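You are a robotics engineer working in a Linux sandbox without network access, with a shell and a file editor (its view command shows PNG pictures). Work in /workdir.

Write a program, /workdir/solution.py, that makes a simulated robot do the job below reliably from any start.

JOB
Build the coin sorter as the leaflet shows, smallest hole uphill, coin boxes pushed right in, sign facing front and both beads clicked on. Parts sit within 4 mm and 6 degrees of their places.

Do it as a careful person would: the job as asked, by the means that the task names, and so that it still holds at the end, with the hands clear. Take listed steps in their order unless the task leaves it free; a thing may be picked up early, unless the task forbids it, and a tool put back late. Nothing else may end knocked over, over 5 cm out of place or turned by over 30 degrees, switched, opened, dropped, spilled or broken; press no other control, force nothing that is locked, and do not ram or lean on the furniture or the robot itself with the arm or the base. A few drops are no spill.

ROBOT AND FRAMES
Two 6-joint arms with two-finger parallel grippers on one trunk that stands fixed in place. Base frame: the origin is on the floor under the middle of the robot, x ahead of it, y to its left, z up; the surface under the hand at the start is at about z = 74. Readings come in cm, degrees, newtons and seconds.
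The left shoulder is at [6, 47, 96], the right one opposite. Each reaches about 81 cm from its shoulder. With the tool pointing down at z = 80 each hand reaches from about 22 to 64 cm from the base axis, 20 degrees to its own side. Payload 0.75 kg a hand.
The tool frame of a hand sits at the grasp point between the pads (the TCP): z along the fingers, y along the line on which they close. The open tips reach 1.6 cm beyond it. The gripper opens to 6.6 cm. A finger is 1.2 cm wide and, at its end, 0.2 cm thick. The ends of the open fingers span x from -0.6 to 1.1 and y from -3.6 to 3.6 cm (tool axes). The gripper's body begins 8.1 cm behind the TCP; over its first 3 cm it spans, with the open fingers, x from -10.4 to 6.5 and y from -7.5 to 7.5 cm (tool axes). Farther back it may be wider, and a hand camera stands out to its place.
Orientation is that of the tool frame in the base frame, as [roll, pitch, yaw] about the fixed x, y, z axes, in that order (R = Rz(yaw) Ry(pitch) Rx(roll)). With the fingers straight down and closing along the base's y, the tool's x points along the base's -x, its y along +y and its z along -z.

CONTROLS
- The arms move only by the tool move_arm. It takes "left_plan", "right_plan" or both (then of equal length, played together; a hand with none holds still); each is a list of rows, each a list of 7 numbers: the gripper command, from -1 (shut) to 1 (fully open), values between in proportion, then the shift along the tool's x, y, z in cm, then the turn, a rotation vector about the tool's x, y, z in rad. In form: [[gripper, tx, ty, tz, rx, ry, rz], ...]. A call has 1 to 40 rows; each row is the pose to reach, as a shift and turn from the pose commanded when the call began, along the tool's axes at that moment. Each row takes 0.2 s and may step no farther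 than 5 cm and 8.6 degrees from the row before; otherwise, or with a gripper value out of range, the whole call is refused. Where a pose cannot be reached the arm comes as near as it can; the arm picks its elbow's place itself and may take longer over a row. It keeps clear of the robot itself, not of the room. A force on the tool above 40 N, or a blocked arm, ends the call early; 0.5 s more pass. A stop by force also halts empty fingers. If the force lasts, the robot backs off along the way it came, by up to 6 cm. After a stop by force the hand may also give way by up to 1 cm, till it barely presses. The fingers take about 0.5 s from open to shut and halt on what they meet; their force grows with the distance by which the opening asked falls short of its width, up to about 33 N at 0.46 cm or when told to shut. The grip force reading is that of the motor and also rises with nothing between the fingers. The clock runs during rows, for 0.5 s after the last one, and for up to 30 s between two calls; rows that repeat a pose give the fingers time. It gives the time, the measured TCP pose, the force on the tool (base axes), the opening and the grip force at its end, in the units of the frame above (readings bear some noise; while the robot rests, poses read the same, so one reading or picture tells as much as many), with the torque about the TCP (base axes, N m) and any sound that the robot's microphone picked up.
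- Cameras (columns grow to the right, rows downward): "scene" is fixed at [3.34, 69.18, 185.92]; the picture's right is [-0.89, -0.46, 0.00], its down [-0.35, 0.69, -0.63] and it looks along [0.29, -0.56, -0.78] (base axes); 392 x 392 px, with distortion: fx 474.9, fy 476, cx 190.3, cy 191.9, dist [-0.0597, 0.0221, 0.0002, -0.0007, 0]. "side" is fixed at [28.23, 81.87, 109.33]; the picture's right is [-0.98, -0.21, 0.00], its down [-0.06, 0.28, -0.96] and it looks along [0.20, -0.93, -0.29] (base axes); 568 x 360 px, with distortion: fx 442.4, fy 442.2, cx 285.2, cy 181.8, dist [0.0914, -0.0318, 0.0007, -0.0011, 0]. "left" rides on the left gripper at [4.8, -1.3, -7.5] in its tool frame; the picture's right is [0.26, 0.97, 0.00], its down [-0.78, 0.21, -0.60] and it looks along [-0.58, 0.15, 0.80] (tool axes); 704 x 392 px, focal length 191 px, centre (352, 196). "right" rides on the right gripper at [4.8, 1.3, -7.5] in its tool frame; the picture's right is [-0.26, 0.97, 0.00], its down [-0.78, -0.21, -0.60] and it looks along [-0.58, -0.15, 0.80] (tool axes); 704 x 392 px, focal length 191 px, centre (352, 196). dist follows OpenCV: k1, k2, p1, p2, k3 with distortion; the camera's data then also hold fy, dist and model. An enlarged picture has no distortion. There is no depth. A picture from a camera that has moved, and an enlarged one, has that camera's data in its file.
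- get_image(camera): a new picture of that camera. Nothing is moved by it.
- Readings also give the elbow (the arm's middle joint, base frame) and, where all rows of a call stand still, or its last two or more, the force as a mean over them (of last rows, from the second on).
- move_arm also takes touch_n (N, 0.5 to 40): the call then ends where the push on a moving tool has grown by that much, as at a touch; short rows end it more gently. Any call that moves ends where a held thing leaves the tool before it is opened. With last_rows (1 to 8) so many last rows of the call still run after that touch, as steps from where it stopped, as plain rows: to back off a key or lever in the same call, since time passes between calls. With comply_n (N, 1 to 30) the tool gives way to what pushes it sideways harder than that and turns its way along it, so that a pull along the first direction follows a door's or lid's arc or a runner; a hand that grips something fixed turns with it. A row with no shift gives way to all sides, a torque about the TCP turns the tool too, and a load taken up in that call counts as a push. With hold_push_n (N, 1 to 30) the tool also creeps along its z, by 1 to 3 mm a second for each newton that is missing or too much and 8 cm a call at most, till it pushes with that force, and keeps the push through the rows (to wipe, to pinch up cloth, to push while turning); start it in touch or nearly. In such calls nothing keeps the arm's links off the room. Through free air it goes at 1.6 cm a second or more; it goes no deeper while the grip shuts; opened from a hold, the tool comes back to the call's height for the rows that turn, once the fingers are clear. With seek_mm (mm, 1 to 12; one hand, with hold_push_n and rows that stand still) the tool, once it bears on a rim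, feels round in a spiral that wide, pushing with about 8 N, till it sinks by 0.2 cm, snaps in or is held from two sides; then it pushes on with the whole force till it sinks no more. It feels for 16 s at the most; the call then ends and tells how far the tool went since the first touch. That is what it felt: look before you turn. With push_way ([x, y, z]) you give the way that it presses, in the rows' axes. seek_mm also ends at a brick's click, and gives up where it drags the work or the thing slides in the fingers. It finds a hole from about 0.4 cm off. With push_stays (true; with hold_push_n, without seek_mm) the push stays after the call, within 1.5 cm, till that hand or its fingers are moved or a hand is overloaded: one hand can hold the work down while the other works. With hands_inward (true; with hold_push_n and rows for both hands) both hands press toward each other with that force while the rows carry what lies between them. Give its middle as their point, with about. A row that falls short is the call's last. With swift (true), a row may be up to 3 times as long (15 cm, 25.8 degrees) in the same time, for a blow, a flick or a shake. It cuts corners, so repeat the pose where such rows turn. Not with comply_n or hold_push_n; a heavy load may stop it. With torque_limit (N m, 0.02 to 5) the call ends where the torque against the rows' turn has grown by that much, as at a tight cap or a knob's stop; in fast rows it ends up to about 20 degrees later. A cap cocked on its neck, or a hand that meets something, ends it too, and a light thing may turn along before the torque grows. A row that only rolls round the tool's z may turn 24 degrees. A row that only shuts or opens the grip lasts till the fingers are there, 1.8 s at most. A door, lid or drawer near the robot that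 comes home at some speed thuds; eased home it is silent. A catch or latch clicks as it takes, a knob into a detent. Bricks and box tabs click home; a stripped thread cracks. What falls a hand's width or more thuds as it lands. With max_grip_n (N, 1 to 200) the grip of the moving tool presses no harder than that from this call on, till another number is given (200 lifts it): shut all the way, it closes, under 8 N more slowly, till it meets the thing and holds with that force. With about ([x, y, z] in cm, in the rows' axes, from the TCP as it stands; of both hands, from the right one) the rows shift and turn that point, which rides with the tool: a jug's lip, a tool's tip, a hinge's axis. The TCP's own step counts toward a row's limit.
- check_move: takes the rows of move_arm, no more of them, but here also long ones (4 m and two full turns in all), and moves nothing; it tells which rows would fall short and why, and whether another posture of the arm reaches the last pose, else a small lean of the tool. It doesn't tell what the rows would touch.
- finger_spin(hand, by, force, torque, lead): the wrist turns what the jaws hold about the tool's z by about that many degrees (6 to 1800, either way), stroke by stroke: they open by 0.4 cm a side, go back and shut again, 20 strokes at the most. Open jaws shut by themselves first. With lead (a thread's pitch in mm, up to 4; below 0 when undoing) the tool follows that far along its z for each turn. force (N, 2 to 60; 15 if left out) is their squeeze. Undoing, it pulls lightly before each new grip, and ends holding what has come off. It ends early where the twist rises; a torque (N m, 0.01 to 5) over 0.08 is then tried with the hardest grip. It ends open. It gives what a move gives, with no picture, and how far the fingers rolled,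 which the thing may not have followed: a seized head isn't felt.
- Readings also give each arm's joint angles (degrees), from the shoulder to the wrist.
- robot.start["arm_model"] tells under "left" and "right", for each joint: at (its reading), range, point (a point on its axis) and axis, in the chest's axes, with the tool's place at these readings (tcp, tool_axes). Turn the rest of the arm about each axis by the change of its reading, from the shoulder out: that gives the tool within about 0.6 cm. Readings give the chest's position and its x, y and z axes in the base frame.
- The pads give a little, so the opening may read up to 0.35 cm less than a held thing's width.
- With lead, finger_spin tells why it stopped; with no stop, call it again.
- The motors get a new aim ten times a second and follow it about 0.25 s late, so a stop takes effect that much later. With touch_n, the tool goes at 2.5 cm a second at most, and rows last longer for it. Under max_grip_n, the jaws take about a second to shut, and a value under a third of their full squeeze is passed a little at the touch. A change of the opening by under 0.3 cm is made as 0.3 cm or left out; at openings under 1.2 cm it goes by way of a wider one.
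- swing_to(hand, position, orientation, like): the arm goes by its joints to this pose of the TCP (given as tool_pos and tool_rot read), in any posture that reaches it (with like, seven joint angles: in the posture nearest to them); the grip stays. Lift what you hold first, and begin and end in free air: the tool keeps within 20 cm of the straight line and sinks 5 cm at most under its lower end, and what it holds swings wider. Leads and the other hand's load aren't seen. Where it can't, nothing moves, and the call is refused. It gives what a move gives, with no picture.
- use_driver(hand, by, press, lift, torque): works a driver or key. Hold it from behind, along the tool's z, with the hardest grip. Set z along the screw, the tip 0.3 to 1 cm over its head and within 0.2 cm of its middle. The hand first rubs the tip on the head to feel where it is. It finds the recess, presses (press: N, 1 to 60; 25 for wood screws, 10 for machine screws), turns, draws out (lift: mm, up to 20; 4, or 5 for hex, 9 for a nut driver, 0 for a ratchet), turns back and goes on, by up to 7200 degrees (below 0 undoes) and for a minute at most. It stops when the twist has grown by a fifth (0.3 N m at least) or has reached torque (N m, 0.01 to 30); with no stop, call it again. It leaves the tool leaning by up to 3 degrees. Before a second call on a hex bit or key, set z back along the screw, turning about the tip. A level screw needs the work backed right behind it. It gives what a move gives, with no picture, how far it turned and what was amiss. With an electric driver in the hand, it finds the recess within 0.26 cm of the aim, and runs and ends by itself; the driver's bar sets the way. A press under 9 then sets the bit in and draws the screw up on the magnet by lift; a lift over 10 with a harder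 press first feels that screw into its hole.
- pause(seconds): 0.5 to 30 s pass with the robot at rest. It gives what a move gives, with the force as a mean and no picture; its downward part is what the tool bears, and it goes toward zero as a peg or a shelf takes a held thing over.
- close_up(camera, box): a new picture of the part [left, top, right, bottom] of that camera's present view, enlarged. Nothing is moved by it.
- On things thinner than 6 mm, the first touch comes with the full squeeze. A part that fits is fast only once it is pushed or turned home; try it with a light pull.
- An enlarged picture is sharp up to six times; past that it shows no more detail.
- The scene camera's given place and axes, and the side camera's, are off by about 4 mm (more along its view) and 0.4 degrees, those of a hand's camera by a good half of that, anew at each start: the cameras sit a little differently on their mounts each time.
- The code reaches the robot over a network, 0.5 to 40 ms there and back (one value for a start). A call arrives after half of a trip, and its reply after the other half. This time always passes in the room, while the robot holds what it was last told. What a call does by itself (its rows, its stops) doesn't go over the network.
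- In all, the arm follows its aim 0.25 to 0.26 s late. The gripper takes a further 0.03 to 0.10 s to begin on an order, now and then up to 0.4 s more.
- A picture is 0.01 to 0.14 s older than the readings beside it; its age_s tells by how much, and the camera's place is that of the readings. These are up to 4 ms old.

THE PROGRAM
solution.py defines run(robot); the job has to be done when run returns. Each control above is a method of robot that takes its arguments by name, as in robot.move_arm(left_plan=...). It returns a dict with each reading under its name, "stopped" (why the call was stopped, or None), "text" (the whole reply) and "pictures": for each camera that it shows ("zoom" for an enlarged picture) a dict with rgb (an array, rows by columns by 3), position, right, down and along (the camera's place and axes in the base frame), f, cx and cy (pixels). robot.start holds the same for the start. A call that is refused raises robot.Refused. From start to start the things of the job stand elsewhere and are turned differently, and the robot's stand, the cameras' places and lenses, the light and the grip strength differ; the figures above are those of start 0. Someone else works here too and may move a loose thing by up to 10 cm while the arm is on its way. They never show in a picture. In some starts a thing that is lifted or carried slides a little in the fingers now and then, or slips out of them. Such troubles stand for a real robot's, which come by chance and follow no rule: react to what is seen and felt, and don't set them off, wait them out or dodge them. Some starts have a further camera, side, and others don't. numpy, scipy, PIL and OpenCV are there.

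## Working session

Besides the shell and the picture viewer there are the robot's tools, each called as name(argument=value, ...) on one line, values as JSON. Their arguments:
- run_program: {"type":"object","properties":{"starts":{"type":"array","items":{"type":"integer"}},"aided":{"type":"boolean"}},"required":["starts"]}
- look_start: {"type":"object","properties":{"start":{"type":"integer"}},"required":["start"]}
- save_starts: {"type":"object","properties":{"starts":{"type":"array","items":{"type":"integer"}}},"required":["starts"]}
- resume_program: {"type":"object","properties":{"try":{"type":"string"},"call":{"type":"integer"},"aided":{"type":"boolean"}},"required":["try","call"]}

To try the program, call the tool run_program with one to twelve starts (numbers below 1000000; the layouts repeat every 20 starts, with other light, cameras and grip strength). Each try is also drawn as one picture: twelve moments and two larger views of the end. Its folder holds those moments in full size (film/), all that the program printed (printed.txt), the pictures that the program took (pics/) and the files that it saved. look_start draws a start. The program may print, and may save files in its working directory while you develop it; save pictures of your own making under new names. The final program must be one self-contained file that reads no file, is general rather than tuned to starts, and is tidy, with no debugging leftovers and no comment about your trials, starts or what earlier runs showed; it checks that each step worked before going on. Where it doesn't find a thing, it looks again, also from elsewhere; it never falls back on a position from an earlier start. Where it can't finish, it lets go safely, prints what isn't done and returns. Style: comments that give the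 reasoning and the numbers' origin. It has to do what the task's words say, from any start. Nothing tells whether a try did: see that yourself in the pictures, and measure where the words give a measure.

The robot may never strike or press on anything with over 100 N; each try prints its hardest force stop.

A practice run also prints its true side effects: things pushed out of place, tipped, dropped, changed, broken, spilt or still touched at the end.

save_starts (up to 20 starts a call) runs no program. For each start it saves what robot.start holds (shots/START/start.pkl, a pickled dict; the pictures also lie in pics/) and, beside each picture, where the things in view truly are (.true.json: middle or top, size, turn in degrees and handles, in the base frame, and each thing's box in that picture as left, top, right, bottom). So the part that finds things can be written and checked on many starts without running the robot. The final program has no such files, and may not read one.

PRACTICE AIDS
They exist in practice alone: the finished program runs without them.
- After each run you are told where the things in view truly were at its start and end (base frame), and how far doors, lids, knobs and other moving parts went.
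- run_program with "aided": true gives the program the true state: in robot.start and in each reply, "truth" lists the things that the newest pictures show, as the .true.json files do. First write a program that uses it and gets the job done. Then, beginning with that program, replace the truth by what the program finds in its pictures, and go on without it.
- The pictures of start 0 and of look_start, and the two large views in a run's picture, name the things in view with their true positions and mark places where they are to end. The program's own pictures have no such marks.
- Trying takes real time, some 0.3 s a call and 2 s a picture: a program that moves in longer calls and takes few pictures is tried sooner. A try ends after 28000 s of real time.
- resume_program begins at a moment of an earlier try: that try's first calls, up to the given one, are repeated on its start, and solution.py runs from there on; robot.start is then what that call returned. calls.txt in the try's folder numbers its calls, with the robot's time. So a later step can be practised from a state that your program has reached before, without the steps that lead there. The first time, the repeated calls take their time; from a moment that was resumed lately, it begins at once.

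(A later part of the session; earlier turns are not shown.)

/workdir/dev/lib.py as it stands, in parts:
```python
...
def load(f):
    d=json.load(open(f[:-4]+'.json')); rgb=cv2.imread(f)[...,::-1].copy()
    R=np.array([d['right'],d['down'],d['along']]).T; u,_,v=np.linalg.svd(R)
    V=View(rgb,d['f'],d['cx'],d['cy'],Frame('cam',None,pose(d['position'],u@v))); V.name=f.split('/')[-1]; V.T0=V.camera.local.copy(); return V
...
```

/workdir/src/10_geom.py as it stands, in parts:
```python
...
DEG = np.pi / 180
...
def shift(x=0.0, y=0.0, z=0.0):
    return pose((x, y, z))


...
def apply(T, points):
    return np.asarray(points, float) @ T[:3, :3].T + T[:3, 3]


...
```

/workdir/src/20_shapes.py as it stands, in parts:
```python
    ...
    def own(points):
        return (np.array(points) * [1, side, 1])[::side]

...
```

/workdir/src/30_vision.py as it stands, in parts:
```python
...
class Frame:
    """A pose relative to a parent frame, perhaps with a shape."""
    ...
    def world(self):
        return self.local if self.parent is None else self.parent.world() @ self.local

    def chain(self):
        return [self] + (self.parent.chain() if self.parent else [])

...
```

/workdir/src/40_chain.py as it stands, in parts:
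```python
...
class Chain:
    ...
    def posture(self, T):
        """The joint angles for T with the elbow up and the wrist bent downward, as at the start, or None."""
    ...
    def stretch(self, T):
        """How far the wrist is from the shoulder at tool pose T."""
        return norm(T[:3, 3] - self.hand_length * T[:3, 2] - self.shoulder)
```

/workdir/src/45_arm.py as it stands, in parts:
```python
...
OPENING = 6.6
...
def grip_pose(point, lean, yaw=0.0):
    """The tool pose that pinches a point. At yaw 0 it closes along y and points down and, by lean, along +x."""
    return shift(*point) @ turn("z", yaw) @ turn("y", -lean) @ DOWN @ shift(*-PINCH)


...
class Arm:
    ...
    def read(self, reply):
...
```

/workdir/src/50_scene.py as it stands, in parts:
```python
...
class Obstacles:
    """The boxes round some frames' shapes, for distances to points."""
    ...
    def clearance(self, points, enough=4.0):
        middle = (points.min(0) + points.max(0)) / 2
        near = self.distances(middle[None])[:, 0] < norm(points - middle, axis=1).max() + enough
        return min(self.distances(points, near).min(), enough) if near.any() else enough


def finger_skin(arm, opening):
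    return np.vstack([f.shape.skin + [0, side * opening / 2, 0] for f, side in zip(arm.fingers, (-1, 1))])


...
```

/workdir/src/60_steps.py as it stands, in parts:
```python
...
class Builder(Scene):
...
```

```bash
cd /workdir && cat src/40_chain.py src/45_arm.py src/48_kit.py
```

```text
# --------------------------------------------------------------------------------------
# The arms.
# --------------------------------------------------------------------------------------


class Chain:
    """The geometry of one arm, from robot.start["arm_model"]. Joint angles are in rad."""

    def __init__(self, model, chest):
        self.live = np.flatnonzero(norm(model["axis"], axis=1) > 0.5)
        axes = np.array(model["axis"])[self.live] @ chest[:3, :3].T
        self.axes = axes / norm(axes, axis=1, keepdims=True)
        self.points = apply(chest, np.array(model["point"])[self.live])
        self.at = np.array(model["at"])[self.live] * DEG
        self.range = np.array(model["range"])[self.live] * DEG
        self.tool = chest @ pose(model["tcp"], Rotation.from_matrix(np.array(model["tool_axes"]).T).as_matrix())
        self.shoulder, elbow, wrist = self.points[[1, 2, 4]]
        self.length = norm(elbow - self.shoulder) + norm(wrist - elbow)
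        self.hand_length = norm(self.tool[:3, 3] - wrist)

    def forward(self, q):
        """The tool's pose, its twist (base axes, about the TCP) for a turn of each joint, and the joints' places."""
        R, p, axes, points = np.eye(3), np.zeros(3), np.empty((6, 3)), np.empty((6, 3))
        for k in range(6):
            axes[k], points[k] = R @ self.axes[k], R @ self.points[k] + p
            R = R @ cv2.Rodrigues(self.axes[k] * (q[k] - self.at[k]))[0]
            p = points[k] - R @ self.points[k]
        T = pose(p, R) @ self.tool
        return T, np.r_[np.cross(axes, T[:3, 3] - points).T, axes.T], points

    def solve(self, T, q):
        """The joint angles near q that give the tool pose T, or None."""
        scale = np.array([1, 1, 1, 20, 20, 20])
        for _ in range(25):
            here, J, _ = self.forward(q)
            gap, J = difference(T, here) * scale, J * scale[:, None]
            if norm(gap) < 2e-3:
                return q
            step = np.linalg.solve(J.T @ J + 0.01 * np.eye(6), J.T @ gap)
            q = q + step * min(1, 0.4 / norm(step))
        return None

    def posture(self, T):
        """The joint angles for T with the elbow up and the wrist bent downward, as at the start, or None."""
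        q = np.array([40, 20, 90, 0, 60, 40]) * DEG
        begin = self.forward(q)[0]
        for share in (0.35, 0.7, 1):
            q = self.solve(nudged(begin, share * difference(T, begin)), q)
            if q is None:
                return None
        if q[4] < 0:
            q = q * [1, 1, 1, 1, -1, 1] + [0, 0, 0, np.pi, 0, np.pi]
        return (q + np.pi) % (2 * np.pi) - np.pi

    def easy(self, q):
        """Whether q is well within the ranges and away from a straight wrist, where the arm would thrash."""
        return (q is not None and np.all(q > self.range[:, 0] + 5 * DEG) and np.all(q < self.range[:, 1] - 5 * DEG)
                and q[4] > 15 * DEG)

    def stretch(self, T):
        """How far the wrist is from the shoulder at tool pose T."""
        return norm(T[:3, 3] - self.hand_length * T[:3, 2] - self.shoulder)
class Trouble(Exception):
    """A step did not go as meant; it may be tried again."""


DOWN = turn("y", 180)                 # fingers straight down, closing along y
PINCH = np.array([0.35, 0, 0.9])      # the middle of the patch on which the tapered fingers bear, in tool axes
OPENING = 6.6
STRETCH = 58.8                        # farthest wrist from the shoulder that is planned; the arm ends at 60.6

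# From slow sweeps of each joint: how far it trails its command by friction, and its stiffness in N cm per rad.
FRICTION = np.array([0.14, 0.85, 0.38, 0.16, 0.18, 0.15]) * DEG
STIFFNESS = np.array([5.0, 2.1, 5.5, 2.5, 2.5, 0.5]) * 100 / DEG
# How far the joints may truly lie from their readings; together this makes the 2 to 6 degrees that are stated.
JOINT_DOUBT = np.array([0.7, 0.8, 0.8, 2.0, 2.5, 2.0]) * DEG


def grip_pose(point, lean, yaw=0.0):
    """The tool pose that pinches a point. At yaw 0 it closes along y and points down and, by lean, along +x."""
    return shift(*point) @ turn("z", yaw) @ turn("y", -lean) @ DOWN @ shift(*-PINCH)


def axes_pose(position, *axes):
    return pose(position, Rotation.from_matrix(np.array(axes).T).as_matrix())


class Arm:
    """One arm. It keeps apart the pose that is commanded, the one that is read, and the true one (self.hand)."""

    def __init__(self, robot, name):
        self.robot, self.name, self.other, self.held = robot, name, None, None
        self.side = 1 if name == "left" else -1
        start = robot.start
        self.chain = Chain(start["arm_model"][name], axes_pose(start["chest position"], *start["chest axes"]))
        self.hand = Frame(name + " hand", shape=hand_shape(-1.3 * self.side))
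        self.fingers = [Frame("finger", self.hand, shape=finger_shape(side)) for side in (-1, 1)]
        self.pads = Frame("pads", self.hand, shift(*PINCH))   # what is held hangs on this frame
        self.links = [Frame("link", shape=plain_block((-3.5, 3.5), (-3.5, 3.5), (-3, 33))) for _ in range(2)]
        self.sightings, self.weights = [], None
        self.read(start)
        picture = start["pictures"][name]
        camera = axes_pose(picture["position"], picture["right"], picture["down"], picture["along"])
        self.camera = Frame("camera", self.hand, inv(self.reading) @ camera)
        self.wide = View(picture["rgb"], picture["f"], picture["cx"], picture["cy"], self.camera)
        self.grip, self.trail, self.heading = 1.0, np.zeros(6), np.zeros(6)
        self.forget_aim()

    # ---- where the hand truly is

    def read(self, reply):
        turned = Rotation.from_euler("xyz", reply[self.name + "_tool_rot"], degrees=True)
        self.reading = pose(reply[self.name + "_tool_pos"], turned.as_matrix())
        # The joint readings are rounded to 0.1 degree, a millimetre at the hand; the tool's pose is finer.
        coarse = np.array(reply[self.name + "_joint angles"])[self.chain.live] * DEG
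        fine = self.chain.solve(self.reading, coarse)
        self.q = coarse if fine is None else fine
        self.opening = reply[self.name + "_grip_width"]
        self.hand.put(nudged(self.reading, self.error(self.q)))
        for finger, side in zip(self.fingers, (-1, 1)):
            finger.local = shift(y=side * self.opening / 2)
        joints = self.chain.forward(self.q)[2][[1, 2, 4]]
        for link, a, b in zip(self.links, joints, joints[1:]):
            link.put(pose(a, Rotation.align_vectors([b - a], [[0, 0, 1]])[0].as_matrix()))

    def kinship(self, q, J):
        """How the hand's error at posture q goes together with that at each sighting (a Gaussian process)."""
        postures, jacobians = (np.array([s[k] for s in self.sightings]) for k in (0, 1))
        alike = np.exp(-np.sum((postures - q) ** 2, 1) / (2 * 0.6 ** 2))[:, None, None]
        joints = J * JOINT_DOUBT ** 2 @ jacobians.transpose(0, 2, 1)
        return np.hstack((0.75 + 0.25 * alike) * joints + alike * np.diag(slack(0.3, 0.4) ** 2))

    def error(self, q):
        """The twist from the read to the true pose at posture q, as the sightings so far suggest."""
        return self.kinship(q, self.chain.forward(q)[1]) @ self.weights if self.sightings else np.zeros(6)

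    def sighted(self):
        """Takes the hand's pose, just fitted to a picture, as true. The newest sighting is met exactly."""
        self.sightings = [s for s in self.sightings if norm(s[0] - self.q) > 8 * DEG][-30:]
        self.sightings.append((self.q, self.chain.forward(self.q)[1], difference(self.hand.world(), self.reading)))
        noise = np.r_[np.tile(slack(0.15, 0.25), len(self.sightings) - 1), slack(0.005, 0.01)]
        K = np.vstack([self.kinship(q, J) for q, J, _ in self.sightings]) + np.diag(noise ** 2)
        self.weights = np.linalg.solve(K, np.concatenate([s[2] for s in self.sightings]))

    def strangeness(self):
        """From 0 at a posture that was sighted to 1 at one that is 30 degrees or more from all of them."""
        return min([norm(s[0] - self.q) / (30 * DEG) for s in self.sightings] + [1])

    def true_pose(self, q):
        return nudged(self.chain.forward(q)[0], self.error(q))

    def joints_for(self, T, near=None):
        """The joint readings at which the hand is truly at T, or None."""
        q = self.chain.posture(T) if near is None else near
        for _ in range(2):
            q = None if q is None else self.chain.solve(nudged(T, -self.error(q)), q)
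        return q

    # ---- moving

    def friction_and_sag(self, q):
        """The shoulder's friction and sag grow with the hand's distance from it (measured at 30 and 52 cm)."""
        beyond = norm((self.chain.forward(q)[0][:3, 3] - self.chain.shoulder)[:2]) - 30
        shoulder = np.array([0, DEG, 0, 0, 0, 0])
        return FRICTION + 0.014 * beyond * shoulder, -(0.5 + 0.02 * beyond) * shoulder

    def forget_aim(self):
        """At the start and after a stop, the commanded pose is only known to be one that holds the arm here."""
        self.aim_q = self.q + self.friction_and_sag(self.q)[1]
        self.aim, self.trail = self.chain.forward(self.aim_q)[0], np.zeros(6)

    def send(self, poses):
        """Plays commanded poses as rows, with further rows between them where a step would be too long."""
        steps, last = [], self.aim
        for T in poses:
            gap = difference(T, last)
            count = int(max(norm(gap[:3]) / 4.5, norm(gap[3:]) / (7.5 * DEG))) + 1
            steps += [nudged(last, gap * k / count) for k in range(1, count + 1)]
            last = T
        for first in range(0, len(steps), 20):   # 20 rows turn by 150 degrees at most, so their vectors stay unique
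            rows = [[self.grip, *to_twist(inv(self.aim) @ T).tolist()] for T in steps[first:first + 20]]
            try:
                reply = self.robot.move_arm(**{self.name + "_plan": rows})
            except self.robot.Refused as refusal:
                raise Trouble(f"a move was refused: {refusal}") from refusal
            self.aim = steps[first:first + 20][-1]
            self.read(reply)
            self.other.read(reply)
            if reply["stopped"]:
                self.forget_aim()
                raise Trouble(f"the {self.name} arm was stopped: {reply['stopped']}")

    def follow(self, path, push=None, learn=0.0):
        """Goes through joint readings, each joint being led by its friction in the way that it is to move.

        push: a force (N, base axes) that the hand is to bear on with. learn: how much of the miss at the end is
        put down to the command; only for moves through free air.
        """
        poses, reached = [], self.q
        for n, q in enumerate(path):
            friction, sag = self.friction_and_sag(q)
            moves = np.abs(q - reached) > 0.04 * DEG
            self.heading = np.where(moves, np.sign(q - reached), 0.6 * np.sign(self.heading))
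            lead = sag + self.trail + friction * self.heading
            if n == 0:   # the friction is taken up before anything is to move
                poses.append(self.chain.forward(reached + lead + self.yielding(reached, push, 0.5))[0])
            reached = np.where(moves, q, reached)
            self.aim_q = q + lead + self.yielding(q, push, 1)
            poses.append(self.chain.forward(self.aim_q)[0])
        self.send(poses + poses[-1:])
        miss = path[-1] - self.q
        self.trail = self.trail + learn * np.where((np.abs(self.heading) == 1) | (np.abs(miss) > 0.1 * DEG), miss, 0)

    def yielding(self, q, push, share):
        return 0 if push is None else share * self.chain.forward(q)[1][:3].T @ push / STIFFNESS

    def line(self, T, step, start=None):
        """Joint readings along the straight line from the hand's true pose to T."""
        start, q, path = self.hand.world() if start is None else start, self.q, []
        gap = difference(T, start)
        count = int(max(norm(gap[:3]), norm(gap[3:]) * 25) / step) + 1
        for k in range(1, count + 1):
            q = self.joints_for(nudged(start, gap * k / count), q)
            if q is None:
                raise Trouble(f"the {self.name} arm cannot reach")
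            path.append(q)
        return path

    def move(self, T, step=1.0, **how):
        self.follow(self.line(T, step), **how)

    def miss(self, T, point):
        """How far a point (tool axes) lies from where the hand's pose T would put it, along the base axes."""
        return apply(self.hand.world(), point) - apply(T, point)

    def settle(self, T, point, within, axes=np.eye(3), tries=8):
        """Brings a point (tool axes) to where the pose T puts it, within so much along each of the axes' columns.

        A move lands with a scatter of about half a millimetre, so it is repeated until one lands well.
        """
        for _ in range(tries):
            if (np.all(np.abs(self.miss(T, point) @ axes) < within)
                    and norm(difference(T, self.hand.world())[3:]) < 0.6 * DEG):
                return
            self.move(T, learn=0.45)

    def set_opening(self, width):
        self.grip = float(np.clip(2 * width / OPENING - 1, -1, 1))
        self.send([self.aim] * 2)

    # ---- looking

    def picture(self, points=None, margin=0.0):
        """A picture from the hand's camera: the whole, or enlarged round some points with a margin in cm."""
        size = np.array([self.wide.width, self.wide.height])
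        if points is not None:
            seen = apply(inv(self.camera.world()), points)
            pixels, rim = self.wide.project(seen), margin * self.wide.f / np.maximum(seen[:, 2:], 3)
            low, high = np.clip((pixels - rim).min(0), 0, size), np.clip((pixels + rim).max(0), 0, size)
            share = max(np.max((high - low) / size), 1 / 6)   # there is no more detail past six times
        if points is None or share > 0.8:
            picture = self.robot.get_image(camera=self.name)["pictures"][self.name]
        else:
            corner = np.clip((low + high - share * size) / 2, 0, size - share * size)
            box = np.r_[corner, corner + share * size].astype(int).tolist()
            picture = self.robot.close_up(camera=self.name, box=box)["pictures"]["zoom"]
        return View(picture["rgb"], picture["f"], picture["cx"], picture["cy"], self.camera)

    def find_camera(self):
        """The camera sits some millimetres off its stated place; the outline of the fingers tells how."""
        fit = Fit([(self.picture(), self.fingers, self.fingers)], {self.camera: slack(0.25, 0.25)})
        stated = self.camera.local.copy()
        if fit.search([self.camera]).agreement()[0] < 0.7:
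            self.camera.local = stated
            return False
        return True
# --------------------------------------------------------------------------------------
# How each part is handled.
# --------------------------------------------------------------------------------------

ROUND = tuple(range(0, 360, 15))


@dataclass
class Handling:
    width: float                # between the fingers
    points: list                # where it may be pinched, best first
    leans: range                # how far the tool may lean from the vertical, best first
    yaw: float                  # 0: the fingers close along the part's y; 90: along its x
    turns: tuple                # turns about z that leave it the same
    lift: float                 # how far it has to rise to come clear of its holder
    engage: float               # how far from home it first meets what guides it
    tip: tuple                  # the point that meets it
    within: tuple               # how near that point has to be, along the board's x, y and z
    way: tuple = (0, 0, -1)     # the way in
    push: float = 4.0           # newtons with which it is pressed home
    gap: float = 2.4            # how much wider than the part the fingers open


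class Part(Frame):
    def __init__(self, name, tray, packed, shape, home, handling):
        super().__init__(name, tray, packed, shape)
        self.home, self.how = home, handling


def kit(left, right):
    """All parts in the leaflet's order, each where the kit packs it in the left or the right tray."""
    wall = Handling(CARD, [(0, 0, 3.4), (0, -2.5, 3.4), (0, -5, 3.4)], range(20, 55, 5), 90, (0, 180),
                    2.5, TAB, (0, 0, -TAB), (0.03, 0.12, 0.15))
    parts = [Part("stop wall", right, shift(0, 0, 0.6 + TAB), wall_shape(), shift(WALL_X, 0, 0), wall)]

    # From right to left, so that the slots that both arms reach stay free for passing ribs on.
    for k, y in ((4, 5), (3, 0), (2, -10), (1, 10), (0, -5)):
        points = [(x, 0, rib_top(k) - 2.4) for x in (0, -1.2)]
        rib = Handling(CARD, points, range(25, 60, 5), 0, (0, 180), 3.0, TAB, (0, 0, -TAB), (0.12, 0.03, 0.15))
        parts.append(Part(f"rib {k + 1}", left, shift(11, y, 0.6 + TAB), rib_shape(k), shift(0, rib_y(k), 0), rib))

    # The ramp lies on the downhill edges of the beds, and its low end is left 1 mm short of the stop.
    ramp = Handling(3.8, [(0, 0.9, 0.45), (0, 1.5, 0.45), (0, -4.0, 0.45)], range(10, 55, 5), 90, (0,),
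                    2.5, 1.1, (0, 0, 0), (0.05, 0.08, 0.15), push=2.0, gap=2.0)
    home = shift(0, 1.78, rib_top(2) - 1 + SLOPE * (1.78 + CARD / 2)) @ turn("x", TILT)
    parts.append(Part("ramp", right, shift(-5.5, 0, 1.2), ramp_shape(), home, ramp))

    points = [(0, y, 2.6 + SLOPE * y) for y in (0, -2.6, -5.2, -7.8)]
    rail = Handling(CARD, points, range(20, 60, 5), 90, (0,), 4.5, 2 * NOTCH, (0, 0, 0), (0.05, 0.08, 0.2), gap=1.8)
    for x, side in ((10.6, 1), (15.4, -1)):
        home = shift(side * RAIL_X, 0, rib_top(2) - NOTCH)
        parts.append(Part("rail", right, shift(x, -0.85, 4.62), rail_shape(), home, rail))

    block = Handling(4.4, [(0, 0, 1.3)], range(10, 50, 5), 0, (0, 180), 2.5, 0.8, (0, 0, 0), (0.05, 0.05, 0.15),
                     push=2.0, gap=1.6)
    home = shift(0, SEAT_Y, rib_top(2) - NOTCH + SEAT_Z - 0.6)
    parts.append(Part("slot block", left, shift(-11.8, 6, FLOOR) @ turn("z", 90), block_shape(), home, block))

    box = Handling(1.8, [(-5.4, 0, 1.7)], range(35, 60, 5), 0, (0,), 2.5, 9.35, (4.5, 0, 0), (0.2, 0.05, 0.1),
                   way=(1, 0, 0), push=1.0, gap=2.0)
    for colour, bay, y in (("blue", 3, 3.4), ("green", 2, -10.2), ("yellow", 1, 10.2), ("red", 0, -3.4)):
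        home = shift(WALL_X - CARD / 2 - 4.5, rib_y(bay + 0.5), 0)
        parts.append(Part(colour + " box", left, shift(-0.4, y, FLOOR), box_shape(), home, box))

    post = Handling(0.8, [(0, 0, 15.5), (0, 0, 17)], range(45, 85, 5), 0, ROUND, 4.5, 3.4, (0, 0, 0), (0.05, 0.05, 0.15))
    for side in (1, -1):
        parts.append(Part("post", right, shift(20.5, -5 * side, FLOOR), post_shape(), shift(POST_X, side * POST_Y, 0), post))

    sign = Handling(1.6, [(0, y, 2.8) for y in (0, -2, -4.5, -5.5)], range(10, 65, 5), 90, (0,),
                    2.5, POST_LENGTH - COLLAR, (0, 0, 0), (0.07, 0.07, 0.2), push=2.0)
    parts.append(Part("sign", right, shift(5, 0, FLOOR), sign_shape(), shift(POST_X, 0, COLLAR), sign))

    bead = Handling(1.8, [(0, 0, 1.1)], range(50, 10, -5), 0, ROUND, 2.5, POST_LENGTH - COLLAR - SIGN_HEIGHT,
                    (0, 0, 0), (0.04, 0.04, 0.15), push=25.0)
    for side, y in ((-1, -9), (1, -3)):
        home = shift(POST_X, side * POST_Y, COLLAR + SIGN_HEIGHT)
        parts.append(Part("bead", left, shift(-11.8, y, FLOOR), bead_shape(), home, bead))
    return parts
```

```bash
cd /workdir && cat src/50_scene.py src/60_steps.py exp/hooks.py exp/e4.py dev/feas.py dev/lib.py dev/build.py dev/ov.py
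```

```text
# --------------------------------------------------------------------------------------
# The table with all that is on it: keeping clear of it, and finding it in pictures.
# --------------------------------------------------------------------------------------


class Obstacles:
    """The boxes round some frames' shapes, for distances to points."""

    def __init__(self, frames):
        boxes = [(frame.world(), low, high) for frame in frames for low, high in frame.shape.bounds]
        self.axes = np.array([T[:3, :3] for T, _, _ in boxes])
        self.middles = np.array([apply(T, (low + high) / 2) for T, low, high in boxes])
        self.halves = np.array([(high - low) / 2 for _, low, high in boxes])

    def distances(self, points, which=slice(None)):
        beyond = np.abs((points - self.middles[which, None]) @ self.axes[which]) - self.halves[which, None]
        return norm(np.maximum(beyond, 0), axis=2) + np.minimum(beyond.max(2), 0)

    def clearance(self, points, enough=4.0):
        middle = (points.min(0) + points.max(0)) / 2
        near = self.distances(middle[None])[:, 0] < norm(points - middle, axis=1).max() + enough
        return min(self.distances(points, near).min(), enough) if near.any() else enough


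def finger_skin(arm, opening):
    return np.vstack([f.shape.skin + [0, side * opening / 2, 0] for f, side in zip(arm.fingers, (-1, 1))])


def watching_pose(target, azimuth, elevation, distance, ahead):
    """The tool pose whose camera sees a target in the given direction, 'ahead' degrees ahead of the fingers' axis."""
    way = apply(turn("z", azimuth) @ turn("y", elevation), (1, 0, 0))
    return shift(*(target - distance * way)) @ turn("z", azimuth) @ turn("y", elevation + ahead - 90) @ DOWN @ shift(
        -4.8, 0, 7.5)


class Scene:
    def __init__(self, robot):
        self.left, self.right = self.arms = Arm(robot, "left"), Arm(robot, "right")
        self.left.other, self.right.other = self.right, self.left
        # Until they are found, the trays and the board are put in the middle of the part of the table where each
        # is searched for: ahead of the left arm, of the robot's middle and of the right arm.
        self.left_tray = Frame("left tray", None, shift(47, 20, TABLE), left_tray_shape())
        self.right_tray = Frame("right tray", None, shift(40, -40, TABLE), right_tray_shape())
        self.board = Frame("board", None, shift(50, -10, TABLE + BOARD), board_shape())
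        self.parts = kit(self.left_tray, self.right_tray)
        # The robot's own stand, and the back of the table from 5 cm behind the left tray, where the leaflet leans.
        self.room = [Frame("table", None, None, plain_block((18, 120), (-120, 120), (0, TABLE))),
                     Frame("stand", None, None, plain_block((-30, 18), (-70, 70), (79.5, 83.3))),
                     Frame("back", self.left_tray, None, plain_block((21.5, 60), (-50, 20), (0, 30)))]

    def things(self):
        return [self.left_tray, self.right_tray, self.board, *self.parts]

    def on(self, support):
        return [thing for thing in self.things() if support in thing.chain()]

    # ---- moving among things

    def obstacles(self, arm, but=None, other_arm=True):
        frames = [thing for thing in self.things() if thing is not but and arm.hand not in thing.chain()]
        other = [arm.other.hand, *arm.other.fingers, *arm.other.links] if other_arm else []
        return Obstacles(frames + self.room + other)

    def travel(self, arm, goal):
        """Takes the hand, with what it holds, to a true pose: up and back as far as need be, across, and down."""
        end = arm.joints_for(goal)
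        if not arm.chain.easy(end):
            raise Trouble(f"the {arm.name} arm cannot reach")
        obstacles, start = self.obstacles(arm), arm.hand.world()
        skins = [arm.hand.shape.skin, finger_skin(arm, arm.opening)]
        if arm.held:
            skins.append(apply(inv(start) @ arm.held.world(), arm.held.shape.skin))
        skin = np.vstack(skins)
        ends = [(apply(T, skin), obstacles.clearance(apply(T, skin))) for T in (start, goal)]

        def length(a, b):
            return 45 * norm((a - b)[:3]) + 20 * norm((a - b)[3:])   # about the hand's way in cm

        def shortfall(a, b):
            """3 cm of room are wanted, except near the ends, where there may not be so much."""
            worst = 0
            for q in np.linspace(a, b, int(length(a, b) / 2.5) + 2):
                points = apply(arm.true_pose(q), skin)
                wanted = min([3.0] + [room - 0.3 + 0.2 * norm(points - at, axis=1).max() for at, room in ends])
                worst = max(worst, wanted - obstacles.clearance(points))
            return worst

        def waypoints(T, q):
            inward = np.r_[(arm.chain.shoulder - T[:3, 3])[:2], 0]
            found = [(q, 0)]
            for up, back in ((4, 0), (9, 0), (3, 8), (9, 6), (15, 3), (15, 12), (21, 8), (21, 18)):
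                above = shift(*(back * inward / norm(inward) + [0, 0, up])) @ T
                via = arm.joints_for(above, q) if arm.chain.stretch(above) < STRETCH else None
                if arm.chain.easy(via):
                    found.append((via, shortfall(q, via)))
            return found

        best = shortfall(arm.q, end), [end]
        if best[0] > 0:
            routes = itertools.product(waypoints(start, arm.q), waypoints(goal, end))
            for (a, bad_a), (b, bad_b) in sorted(routes, key=lambda r: length(arm.q, r[0][0]) + length(
                    r[0][0], r[1][0]) + length(r[1][0], end)):
                if max(bad_a, bad_b) < best[0]:
                    best = min(best, (max(bad_a, bad_b, shortfall(a, b)), [a, b, end]), key=lambda found: found[0])
        if best[0] > 2:
            raise Trouble(f"the {arm.name} arm finds no free way")
        # Each leg starts and ends slowly, since the arm follows a quarter of a second late and would cut corners.
        path = []
        for a, b in zip([arm.q] + best[1], best[1]):
            if length(a, b) > 0:
                count = int(length(a, b) / 2.6) + 3
                path += [a + (b - a) * (1 - np.cos(np.pi * k / count)) / 2 for k in range(1, count + 1)]
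        arm.follow(path or [end], learn=0.8)

    def watch(self, arm, target, azimuths, elevations, distance, ahead, keep_off=None):
        """Sends a hand to the first pose with a view of the target that it can take with room to spare."""
        obstacles = self.obstacles(arm)
        skin = np.vstack([arm.hand.shape.skin, finger_skin(arm, OPENING)])
        for elevation, azimuth in itertools.product(elevations, azimuths):
            T = watching_pose(target, azimuth, elevation, distance, ahead)
            points = apply(T, skin)
            if (arm.chain.stretch(T) < STRETCH - 2 and obstacles.clearance(points) >= 4
                    and (keep_off is None or keep_off.clearance(points, 7) >= 7) and arm.chain.easy(arm.joints_for(T))):
                if norm(difference(T, arm.hand.world()) / slack(2, 5)) > 1:
                    self.travel(arm, T)
                if not arm.held and arm.grip < 1:
                    arm.set_opening(OPENING)
                return True
        return False

    # ---- looking

    def sight(self, arm, counted, points=None, margin=0.0):
        """A new picture, with all that may hide things in it and the things whose edges count."""
        drawn = self.things() + arm.fingers + [arm.other.hand, *arm.other.fingers, *arm.other.links]
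        return arm.picture(points, margin), drawn, counted

    def bearing(self, arm, support, points, margin):
        """Finds a hand's true pose from a picture of a tray or the board with what stands on it."""
        strange = arm.strangeness()
        sight = self.sight(arm, self.on(support), points, margin + 2 * strange)
        before = arm.hand.local.copy()
        fit = Fit([sight], {arm.hand: slack(0.3 + 0.6 * strange, 0.6 + 1.8 * strange)})
        if strange > 0.15 or fit.refine().agreement()[0] < 0.7:
            arm.hand.local = before.copy()
            fit.search([arm.hand])
        share, total = fit.agreement()
        self.report("bearing", fit)
        if share < 0.5 or total < 60:
            arm.hand.local = before
            return None
        return sight

    def report(self, what, fit):
        pass

    def find_support(self, arm, support, spread):
        """Searches the table for a tray or the board, from one side after another."""
        believed = support.local.copy()
        middle = apply(support.world(), support.shape.middle)
        outward = np.arctan2(*(middle - arm.chain.shoulder)[1::-1]) / DEG
        for azimuth, elevation, distance in ((outward / 2, 58, 36), (outward, 50, 42), (0, 68, 40), (outward / 2, 45, 34)):
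            if not self.watch(arm, middle, (azimuth, azimuth * 0.5, azimuth * 1.5), (elevation, elevation + 8), distance, 14):
                continue
            before = arm.hand.local.copy()
            drawn = self.on(support)
            sight = arm.picture(), drawn + arm.fingers, drawn
            doubt = 0.4 + 0.6 * arm.strangeness()
            fit = Fit([sight], {support: slack((spread, spread, 0), (0, 0, 5)), arm.hand: slack(0.7 * doubt, 2 * doubt)})
            share, total = fit.search([support, arm.hand], count=8000, keep=5).agreement()
            self.report("find " + support.name, fit)
            if share > 0.55 and total > 100:
                arm.sighted()
                return
            support.local, arm.hand.local = believed.copy(), before
        raise Trouble(f"the {support.name} was not found")

    def survey(self):
        for arm in self.arms:
            arm.move(shift(z=max(0, 102 - arm.hand.world()[2, 3])) @ arm.hand.world(), step=2, learn=0.8) if (
                arm.chain.stretch(arm.hand.world()) < 52) else None
        for arm, tray in ((self.left, self.left_tray), (self.right, self.right_tray)):
            arm.find_camera()
            self.find_support(arm, tray, 7)
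        self.find_support(self.right, self.board, 7)
# --------------------------------------------------------------------------------------
# Taking a part and setting it in its place.
# --------------------------------------------------------------------------------------

BACK = 6.0    # the hand looks from this far back along its fingers before it takes hold, and after it has let go
HOVER = 2.0   # a part is first looked at this far short of what guides it


@dataclass
class Plan:
    arm: Arm
    grip: np.ndarray      # the tool's pose in the part's frame
    take_turn: float      # which of the part's like sides is taken for its front
    target: np.ndarray    # the part's pose on the board
    cost: float


class Builder(Scene):
    # ---- choosing how

    def end_cost(self, arm, part, obstacles, at, grip, away):
        """What speaks against holding a part so at one end of its way; infinite if it cannot be done."""
        hold = at @ grip
        poses = hold, hold @ shift(z=-BACK), shift(*away) @ hold
        stretch = max(arm.chain.stretch(T) for T in poses)
        if stretch > STRETCH:
            return np.inf
        fingers = finger_skin(arm, min(part.how.width + part.how.gap, OPENING))
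        between = [*poses, hold @ shift(z=-BACK / 2), shift(*away / 2) @ hold]
        finger_room = min(obstacles.clearance(apply(T, fingers)) for T in between)
        body_room = min(obstacles.clearance(apply(T, arm.hand.shape.skin)) for T in between)
        if finger_room < 0.1 or body_room < 0.6:
            return np.inf
        postures = [arm.chain.posture(T) for T in poses]
        if not all(arm.chain.easy(q) for q in postures):
            return np.inf
        bend = min(q[4] for q in postures) / DEG
        return (0.15 * max(0, stretch - 53) ** 2 + 8 * max(0, 0.6 - finger_room) + 2 * max(0, 2.2 - body_room) ** 2
                + 0.1 * max(0, 30 - bend))

    def plan(self, arm, part, source, target):
        """The best way for one arm to bring a part from a pose in the room to a pose on the board, or None."""
        how, obstacles, best = part.how, self.obstacles(arm, but=part, other_arm=False), None
        own = Obstacles([Frame("own", shape=part.shape)])
        out = -self.board.world()[:3, :3] @ how.way * (how.engage + HOVER)
        for (i, point), (j, lean) in itertools.product(enumerate(how.points), enumerate(how.leans)):
            grip, liking = grip_pose(point, lean, how.yaw), 1.0 * i + 0.3 * j
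            if best and liking >= best.cost or own.clearance(apply(grip, arm.hand.shape.skin)) < 0.5:
                continue
            take = min((self.end_cost(arm, part, obstacles, source @ turn("z", t), grip, np.array([0, 0, how.lift])), t)
                       for t in how.turns)
            if take[0] < np.inf:
                put = min((self.end_cost(arm, part, obstacles, self.board.world() @ target @ turn("z", t), grip, out), t)
                          for t in how.turns)
                if liking + take[0] + put[0] < (best.cost if best else np.inf):
                    best = Plan(arm, grip, take[1], target @ turn("z", put[1]), liking + take[0] + put[0])
        return best

    def rests(self, part):
        """Places on the board where one arm may leave a part for the other."""
        if part.name.startswith("rib"):
            places = [shift(0, rib_y(k), 0) for k in range(3)]
        elif part.name.endswith("box"):
            places = [shift(-1.5, rib_y(bay + 0.5), 0) for bay in range(3)]
        elif part.name == "bead":
            places = [shift(0, SEAT_Y, rib_top(2) - NOTCH + SEAT_Z + 1.8)]
        else:
            places = []
        alike = [other for other in self.on(self.board) if other is not part and other.name[:3] == "rib" == part.name[:3]
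                 or other is not part and other.name[-3:] == "box" == part.name[-3:]]
        return [T for T in places if abs(T[1, 3] - part.home[1, 3]) > 1
                and all(abs(T[1, 3] - other.local[1, 3]) > 1 for other in alike)]

    def next_leg(self, part):
        """The plan that brings a part home, or else to a rest from which the other arm can."""
        options = [(plan.cost, plan) for plan in (self.plan(arm, part, part.world(), part.home) for arm in self.arms) if plan]
        relay = 8   # a relay is worth about as much as a very stretched arm
        if not options or min(cost for cost, _ in options) > relay:
            for rest, arm in itertools.product(self.rests(part), self.arms):
                first = self.plan(arm, part, part.world(), rest)
                second = first and self.plan(arm.other, part, self.board.world() @ rest, part.home)
                if second:
                    options.append((first.cost + second.cost + relay, first))
        if not options:
            raise Trouble(f"no arm can bring the {part.name} to its place")
        return min(options, key=lambda option: option[0])[1]
import pickle,time,os
np.set_printoptions(precision=2,suppress=True,linewidth=200)
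def overlay(view,drawn,counted,text=''):
    view.render(drawn); im=view.rgb.copy()
    for fr in counted:
        e=view.edge_points(fr,6)
        if not len(e.points): continue
        px=view.pixel_of(apply(fr.world(),e.points)); pl,q=view.edge_candidates(e,3)
        hit=np.max(q*np.exp(-.5*((pl-np.sum(px*e.normal,1)[:,None])/1.2)**2),1)
        for p,h in zip(px,hit): cv2.circle(im,tuple(np.rint(p*16).astype(int)),14,(0,255,0) if h>.3 else (255,0,255),-1,cv2.LINE_AA,4)
    im=im[::-1,::-1].copy(); cv2.putText(im,text,(4,16),0,.55,(0,0,0),3); cv2.putText(im,text,(4,16),0,.55,(255,255,0)); return im
COUNT=[0]; CALLS=[0]
def tw(t): return np.array2string(np.array(t)*[1,1,1,1/DEG,1/DEG,1/DEG],precision=2,suppress_small=True,max_line_width=200).replace('  ',' ')
def _report(self,what,fit):
    d=fit.departure().reshape(-1,6)
    print('  #%d %s %.2f/%d'%(COUNT[0],what,*fit.agreement()),*['%s%s'%(f.name[:7],tw(t)) for f,t in zip(fit.free,d)],*['%s %.2f/%d'%(f.name,*fit.agreement([f])) for f in fit.support if isinstance(f,Part) and (f in fit.free or f.parent in fit.free and f.parent.name=='pads')])
    for k,s in enumerate(fit.sights): cv2.imwrite('o%03d_%d.jpg'%(COUNT[0],k),overlay(*s,'#%d %s %.2f'%(COUNT[0],what,fit.agreement()[0]))[...,::-1],[1,85])
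    COUNT[0]+=1
Scene.report=_report
def run(robot):
    S=Scene(robot); t=time.process_time()
    try: S.survey()
    except Trouble as e: print('TROUBLE',e)
    for f in (S.left_tray,S.right_tray,S.board): print(f.name,tw(to_twist(f.local)))
    print('rib3',S.parts[3].world()[:3,3],'cpu',time.process_time()-t)
exec(open('dev/lib.py').read())
class R: start=pickle.load(open('shots/0/start.pkl','rb'))
def lean_of(g): return round(np.degrees(np.arccos(-g[2,2])))
def trial(off,yoff,xb,yb):
    S=Builder(R); S.left_tray.local=shift(45+off,23.7+yoff,74); S.right_tray.local=shift(38+off,-36.5+yoff,74); S.board.local=shift(xb,yb,75.4)
    out=[]; t=time.time()
    for p in S.parts:
        s=p.name.replace(' ','')[:5]+':'
        for leg in range(3):
            try: pl=S.next_leg(p)
            except Trouble: s+='FAIL'; p.parent=S.board; p.local=p.home; break
            pt=apply(pl.grip,PINCH); s+='%s%d/%.0f(%.0f)'%(pl.arm.name[0].upper(),lean_of(pl.grip),pt[0]+pt[1],pl.cost)
            p.parent=S.board; p.local=pl.target
            if norm((pl.target-p.home)[:3,3])<.1: break
        out.append(s)
    print(off,yoff,xb,yb,'%.0fs'%(time.time()-t),*out,flush=True)
for a in sys.argv[1:]: trial(*map(float,a.split(',')))
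import json,glob,sys,time,pickle
for _f in sorted(glob.glob('/workdir/src/[1-8]*.py')): exec(compile(open(_f).read(),_f,'exec'))
np.set_printoptions(precision=3,suppress=True,linewidth=170)
def load(f):
    d=json.load(open(f[:-4]+'.json')); rgb=cv2.imread(f)[...,::-1].copy()
    R=np.array([d['right'],d['down'],d['along']]).T; u,_,v=np.linalg.svd(R)
    V=View(rgb,d['f'],d['cx'],d['cy'],Frame('cam',None,pose(d['position'],u@v))); V.name=f.split('/')[-1]; V.T0=V.camera.local.copy(); return V
def V_(run,n): return load(sorted(glob.glob('/workdir/runs/%03d*/pics/%03d_*.png'%(run,n)))[0])
def show(ims,out='pics/a.png',cols=2):
    h=max(i.shape[0] for i in ims); w=max(i.shape[1] for i in ims)
    W=np.zeros((h*((len(ims)+cols-1)//cols),w*cols,3),np.uint8)
    for k,i in enumerate(ims): W[h*(k//cols):h*(k//cols)+i.shape[0],w*(k%cols):w*(k%cols)+i.shape[1]]=i
    cv2.imwrite('/workdir/'+out,W[...,::-1])
def overlay(view,drawn,counted=None,s=1.5,rot=True,text=''):
    view.render(drawn); im=cv2.resize(view.rgb,None,fx=s,fy=s,interpolation=cv2.INTER_CUBIC)
    for fr in (drawn if counted is None else counted):
        e=view.edge_points(fr)
        if not len(e.points): continue
        px=view.pixel_of(apply(fr.world(),e.points)); pl,q=view.edge_candidates(e,3)
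        hit=np.max(q*np.exp(-.5*((pl-np.sum(px*e.normal,1)[:,None])/1.2)**2),1)
        for p,h in zip(px,hit):
            cv2.circle(im,tuple(np.rint(((p+.5)*s-.5)*16).astype(int)),16,(0,255,0) if h>.3 else (255,0,255),-1,cv2.LINE_AA,4)
    if rot and view.width==704: im=im[::-1,::-1].copy()
    cv2.putText(im,getattr(view,'name','')+' '+text,(4,14),0,.5,(255,255,0))
    return im
def rectify(view,T,ur,vr,s=50,grid=1):
    U,V=np.meshgrid(np.arange(ur[0],ur[1],1/s),np.arange(vr[1],vr[0],-1/s))
    q=view.pixel_of(apply(T,np.stack([U,V,0*U],-1))).astype('f4')
    im=cv2.remap(view.rgb,q[...,0],q[...,1],cv2.INTER_CUBIC); ov=im.copy()
    for u in range(int(np.ceil(ur[0])),int(ur[1])+1,grid):
        x=int(round((u-ur[0])*s)); cv2.line(ov,(x,0),(x,9999),(0,255,255),1); cv2.putText(im,str(u),(x+2,12),0,.4,(255,255,255))
    for v in range(int(np.ceil(vr[0])),int(vr[1])+1,grid):
        y=int(round((vr[1]-v)*s)); cv2.line(ov,(0,y),(9999,y),(0,255,255),1); cv2.putText(im,str(v),(2,y-2),0,.4,(255,255,255))
    return cv2.addWeighted(im,.75,ov,.25,0)
def pnp(view,pts,px,rot=True):
    """seed the camera from clicked pixels (in the rotated picture)"""
    from scipy.optimize import least_squares
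    px=np.array(px,float); px=[703,391]-px if rot else px; T0=view.camera.local.copy()
    def r(x):
        view.camera.local=T0@from_twist(x); return np.r_[(view.pixel_of(pts)-px).ravel(),x/slack(2,5)]
    r(least_squares(r,np.zeros(6)).x)
def bundle(views,build,P,free,rounds=((8,4),(5,2.5),(4,1.5),(3,1),(3,.8)),cam=slack(2,5),verbose=True):
    """build(P)->list of frames (world poses); fits cameras and the parameters in free {name:sigma}"""
    P0=dict(P); names=list(free); Tp=[v.camera.local.copy() for v in views]
    for reach,width in rounds:
        frames=build(P); groups=[]
        for iv,v in enumerate(views):
            v.render(frames+getattr(v,'extra',[]))
            for k,fr in enumerate(frames):
                e=v.edge_points(fr,3.0)
                if len(e.points): groups.append((iv,k,e,*v.edge_candidates(e,reach)))
        for it in range(3):
            def pts(frs,k,e):
                sh=frs[k].shape; en=sh.points[sh.edge_ends[e.index]]
                return apply(frs[k].world(),en[:,0]+e.along[:,None]*(en[:,1]-en[:,0]))
            frs=build(P); alt=[build({**P,n:P[n]+1e-3}) for n in names]
            N=6*len(views)+len(names); st=np.r_[np.tile(1/cam**2,len(views)),[1/free[n]**2 for n in names]]
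            dep=np.r_[np.concatenate([to_twist(inv(T)@v.camera.local) for T,v in zip(Tp,views)]),[P[n]-P0[n] for n in names]]
            H=np.diag(st); g=-st*dep
            for iv,k,e,pl,q in groups:
                v=views[iv]; w=pts(frs,k,e); a=np.sum(v.pixel_of(w)*e.normal,1); J=np.zeros((len(a),N))
                for j in range(6):
                    d=np.zeros(6); d[j]=1e-4
                    J[:,6*iv+j]=(np.sum(v.project(apply(inv(v.camera.world()@from_twist(d)),w))*e.normal,1)-a)/1e-4
                for j in range(len(names)): J[:,6*len(views)+j]=(np.sum(v.pixel_of(pts(alt[j],k,e))*e.normal,1)-a)/1e-3
                gaps=pl-a[:,None]; b=q*np.exp(-.5*(gaps/width)**2); sh=b/(b.sum(1,keepdims=True)+.15); wt=e.weight/(4*width**2)
                H+=J.T@(J*(wt*sh.sum(1))[:,None]); g+=J.T@(wt*np.sum(sh*gaps,1))
            C=inv(H); x=C@g
            for iv,v in enumerate(views): v.camera.local=v.camera.local@from_twist(x[6*iv:6*iv+6])
            for j,n in enumerate(names): P[n]+=x[6*len(views)+j]
    if verbose: print(' '.join('%s=%.3f(%.3f)'%(n,P[n],np.sqrt(C[6*len(views)+j,6*len(views)+j])) for j,n in enumerate(names)))
    return build(P)
import sys,glob
# build.py [exp file] [last prefix]: concatenates the sources (and an experiment's run) into solution.py
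fs=sorted(glob.glob('/workdir/src/[0-9]*.py'))
if len(sys.argv)>2: fs=[f for f in fs if f.split('/')[-1][:2]<=sys.argv[2]]
parts=[open(f).read().strip('\n') for f in fs]
if len(sys.argv)>1: parts+=[open(f).read() for f in sys.argv[1].split(',')]
open('/workdir/solution.py','w').write('\n\n\n'.join(parts).rstrip('\n')+'\n')
compile(open('/workdir/solution.py').read(),'solution.py','exec')
import sys,glob,cv2,numpy as np
# ov.py cols scale pattern...   (pattern: RUN_START:n,n or a-b)
cols,sc=int(sys.argv[1]),float(sys.argv[2]); fs=[]
for a in sys.argv[3:]:
    run,sel=a.split(':'); r,_,st=run.partition('_')
    for d in sorted(glob.glob('/workdir/runs/%03d_start%s'%(int(r),st or '*'))):
        for t in sel.split(','):
            if t[0]=='f': fs+=sorted(glob.glob(d+'/film/*'))[int(t[1:]):][:1]; continue
            if t[0]=='p': fs+=glob.glob(d+'/pics/%03d_*.png'%int(t[1:])); continue
            lo,_,hi=t.partition('-')
            for n in range(int(lo),int(hi or lo)+1): fs+=sorted(glob.glob(d+'/o%03d_*.jpg'%n))
ims=[cv2.imread(f) for f in fs]; ims=[cv2.resize(i[::-1,::-1] if '/pics/' in f and i.shape[1]==704 else i,None,fx=sc*392/i.shape[0],fy=sc*392/i.shape[0],interpolation=cv2.INTER_AREA if sc<1 else cv2.INTER_CUBIC) for i,f in zip(ims,fs)]
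h,w=max(i.shape[0] for i in ims),max(i.shape[1] for i in ims); W=np.zeros((h*((len(ims)+cols-1)//cols),w*cols,3),'u1')
for k,i in enumerate(ims): W[h*(k//cols):h*(k//cols)+i.shape[0],w*(k%cols):w*(k%cols)+i.shape[1]]=i
cv2.imwrite('/workdir/pics/a.png',W); print(len(ims))
```

View /workdir/start0/pics/000_side.png

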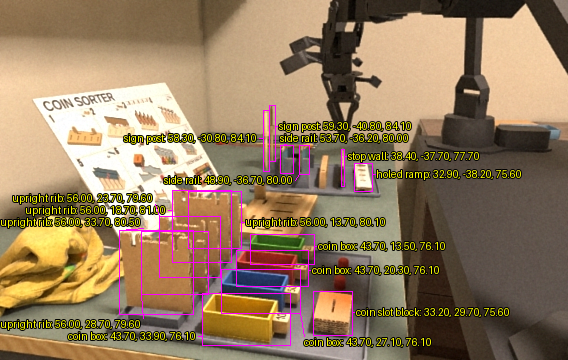

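```bash
cd /workdir && ls runs/ && ls runs/013*/ | head -40 && cat dev/plot.py | head -30
```

```text
002_start1
003_start0
004_start0
005_start0
006_start0
007_start0
008_start0
009_start0
010_start0
010_start3
011_start0
012_start0
013_start1
013_start9
runs/013_start1/:
calls.txt
film
film.png
o000_0.jpg
o001_0.jpg
o002_0.jpg
pics
printed.txt
solution.py

runs/013_start9/:
calls.txt
film
film.png
o000_0.jpg
o001_0.jpg
o002_0.jpg
o003_0.jpg
pics
printed.txt
solution.py
import numpy as np, cv2
def panel(series,w=330,h=230,title=''):
    im=np.full((h,w,3),255,np.uint8); xs=np.concatenate([s[0] for s in series]); ys=np.concatenate([s[1] for s in series])
    x0,x1,y0,y1=xs.min(),xs.max()+1e-9,ys.min(),ys.max()+1e-9
    P=lambda x,y:(int(10+(x-x0)/(x1-x0)*(w-20)),int(h-18-(y-y0)/(y1-y0)*(h-40)))
    if y0<0<y1: cv2.line(im,P(x0,0),P(x1,0),(200,200,200))
    for (x,y),c in zip(series,[(200,0,0),(0,0,220),(0,150,0),(0,150,200),(150,0,150),(0,0,0)]*5):
        for k in range(len(x)):
            cv2.circle(im,P(x[k],y[k]),2,c,-1)
            if k: cv2.line(im,P(x[k-1],y[k-1]),P(x[k],y[k]),c,1)
    cv2.putText(im,'%s y %.2f..%.2f'%(title,y0,y1),(4,12),0,.42,(0,0,0)); cv2.putText(im,'x %.2f..%.2f'%(x0,x1),(4,h-3),0,.42,(0,0,0)); return im
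def grid(rows,out='/workdir/pics/a.png'): cv2.imwrite(out,np.vstack([np.hstack(r) for r in rows]))
```

```bash
cd /workdir && cat > dev/why.py <<'EOF'
exec(open('dev/lib.py').read())
class R: start=pickle.load(open('shots/0/start.pkl','rb'))
def why(S,arm,part,at,grip,away):
    obstacles=S.obstacles(arm,but=part,other_arm=False)
    hold=at@grip; poses=hold,hold@shift(z=-BACK),shift(*away)@hold
    fingers=finger_skin(arm,min(part.how.width+part.how.gap,OPENING))
    between=[*poses,hold@shift(z=-BACK/2),shift(*away/2)@hold]
    qs=[arm.chain.posture(T) for T in poses]
    return 'st %.0f fr %s br %s bend %s'%(max(arm.chain.stretch(T) for T in poses),np.round([obstacles.clearance(apply(T,fingers)) for T in between],1),np.round([obstacles.clearance(apply(T,arm.hand.shape.skin)) for T in between],1),[None if q is None else round(q[4]/DEG) for q in qs])
off,yoff,xb,yb=map(float,sys.argv[1].split(','))
S=Builder(R); S.left_tray.local=shift(45+off,23.7+yoff,74); S.right_tray.local=shift(38+off,-36.5+yoff,74); S.board.local=shift(xb,yb,75.4)
for p in S.parts:
    if any(n in p.name for n in sys.argv[2:]):
        how=p.how; own=Obstacles([Frame('o',shape=p.shape)])
        out=-S.board.world()[:3,:3]@how.way*(how.engage+HOVER)
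        arm=S.right if p.parent is S.right_tray else S.left
        for pt in how.points[:1]+how.points[2:3]:
            for lean in list(how.leans)[::3]:
                g=grip_pose(pt,lean,how.yaw)
                print(p.name,pt,lean,'own %.1f'%own.clearance(apply(g,arm.hand.shape.skin)),'\n   take',why(S,arm,p,p.world(),g,np.array([0,0,how.lift])),'\n   put ',why(S,arm,p,S.board.world()@p.home,g,out))
        sys.argv=[a for a in sys.argv if a not in p.name]
    p.parent=S.board; p.local=p.home
EOF
python3 dev/why.py 0,0,46,-6 rail bead red
```

```text
rail (0, 0, np.float64(2.6)) 20 own 1.4 
   take st 44 fr [0.6 3.2 2.7 1.9 1.6] br [1.8 2.6 2.1 2.  2. ] bend [53, 61, 59] 
   put  st 57 fr [-0.   4.   4.   2.9  2.8] br [4. 4. 4. 4. 4.] bend [65, 71, 73]
rail (0, 0, np.float64(2.6)) 35 own -0.3 
   take st 44 fr [0.6 2.7 2.5 1.4 1.2] br [1.6 2.9 2.1 2.  2. ] bend [58, 66, 63] 
   put  st 54 fr [-0.1  4.   4.   2.7  2.7] br [4. 4. 4. 4. 4.] bend [52, 57, 59]
rail (0, 0, np.float64(2.6)) 50 own -0.3 
   take st 44 fr [0.6 1.5 2.1 0.6 0.6] br [0.  3.7 2.1 1.4 1.7] bend [67, 74, 70] 
   put  st 51 fr [-0.1  4.   4.   2.2  2.7] br [2.2 4.  4.  4.  4. ] bend [48, 53, 52]
rail (0, -5.2, np.float64(1.6830997003159822)) 20 own 1.1 
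   take st 44 fr [0.6 2.8 2.3 1.5 1.2] br [2.  3.4 2.2 2.1 2. ] bend [54, 63, 60] 
   put  st 54 fr [-0.   4.   4.   2.9  2.8] br [4. 4. 4. 4. 4.] bend [59, 66, 67]
rail (0, -5.2, np.float64(1.6830997003159822)) 35 own 0.8 
   take st 44 fr [0.6 2.2 2.  0.7 0.6] br [1.4 4.  3.2 4.  3. ] bend [61, 69, 66] 
   put  st 51 fr [-0.1  4.   4.   2.7  2.7] br [4. 4. 4. 4. 4.] bend [51, 56, 57]
rail (0, -5.2, np.float64(1.6830997003159822)) 50 own 1.7 
   take st 46 fr [0.6 1.8 1.2 0.6 0.6] br [2.3 4.  3.8 4.  2.4] bend [71, 78, 74] 
   put  st 48 fr [-0.1  3.9  4.   2.2  2.7] br [4. 4. 4. 4. 4.] bend [50, 55, 54]
red box (-5.4, 0, 1.7) 35 own 4.0 
   take st 34 fr [0.5 4.  3.  3.  1.8] br [3.9 4.  4.  4.  4. ] bend [27, 31, 28] 
   put  st 51 fr [0.  3.2 2.2 1.5 2.2] br [1.7 4.  0.  4.  4. ] bend [47, 51, 49]
red box (-5.4, 0, 1.7) 50 own 4.0 
   take st 32 fr [0.5 3.1 3.  2.5 1.8] br [1.8 4.  4.  4.  3. ] bend [41, 44, 41] 
   put  st 49 fr [0.1 4.  2.2 2.  2.2] br [ 3.5  4.  -0.6  4.   3.4] bend [49, 53, 56]
bead (0, 0, 1.1) 50 own 4.0 
   take st 35 fr [-0.1  2.2  2.4  1.9  1.2] br [ 1.  -1.5  2.7  0.4  1.9] bend [46, 50, 46] 
   put  st 70 fr [0.2 4.  2.8 2.5 1.8] br [4. 4. 4. 4. 4.] bend [None, None, None]
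bead (0, 0, 1.1) 35 own 4.0 
   take st 36 fr [-0.1  4.   2.4  2.4  1.2] br [3.7 1.8 3.8 2.  3.7] bend [34, 39, 35] 
   put  st 73 fr [0.2 4.  2.8 2.6 1.8] br [4. 4. 4. 4. 4.] bend [None, None, None]
bead (0, 0, 1.1) 20 own 4.0 
   take st 38 fr [-0.   4.   2.5  2.8  1.2] br [4. 4. 4. 4. 4.] bend [31, 38, 34] 
   put  st 76 fr [0.3 4.  2.9 2.7 1.9] br [4. 4. 4. 4. 4.] bend [None, None, None]
```

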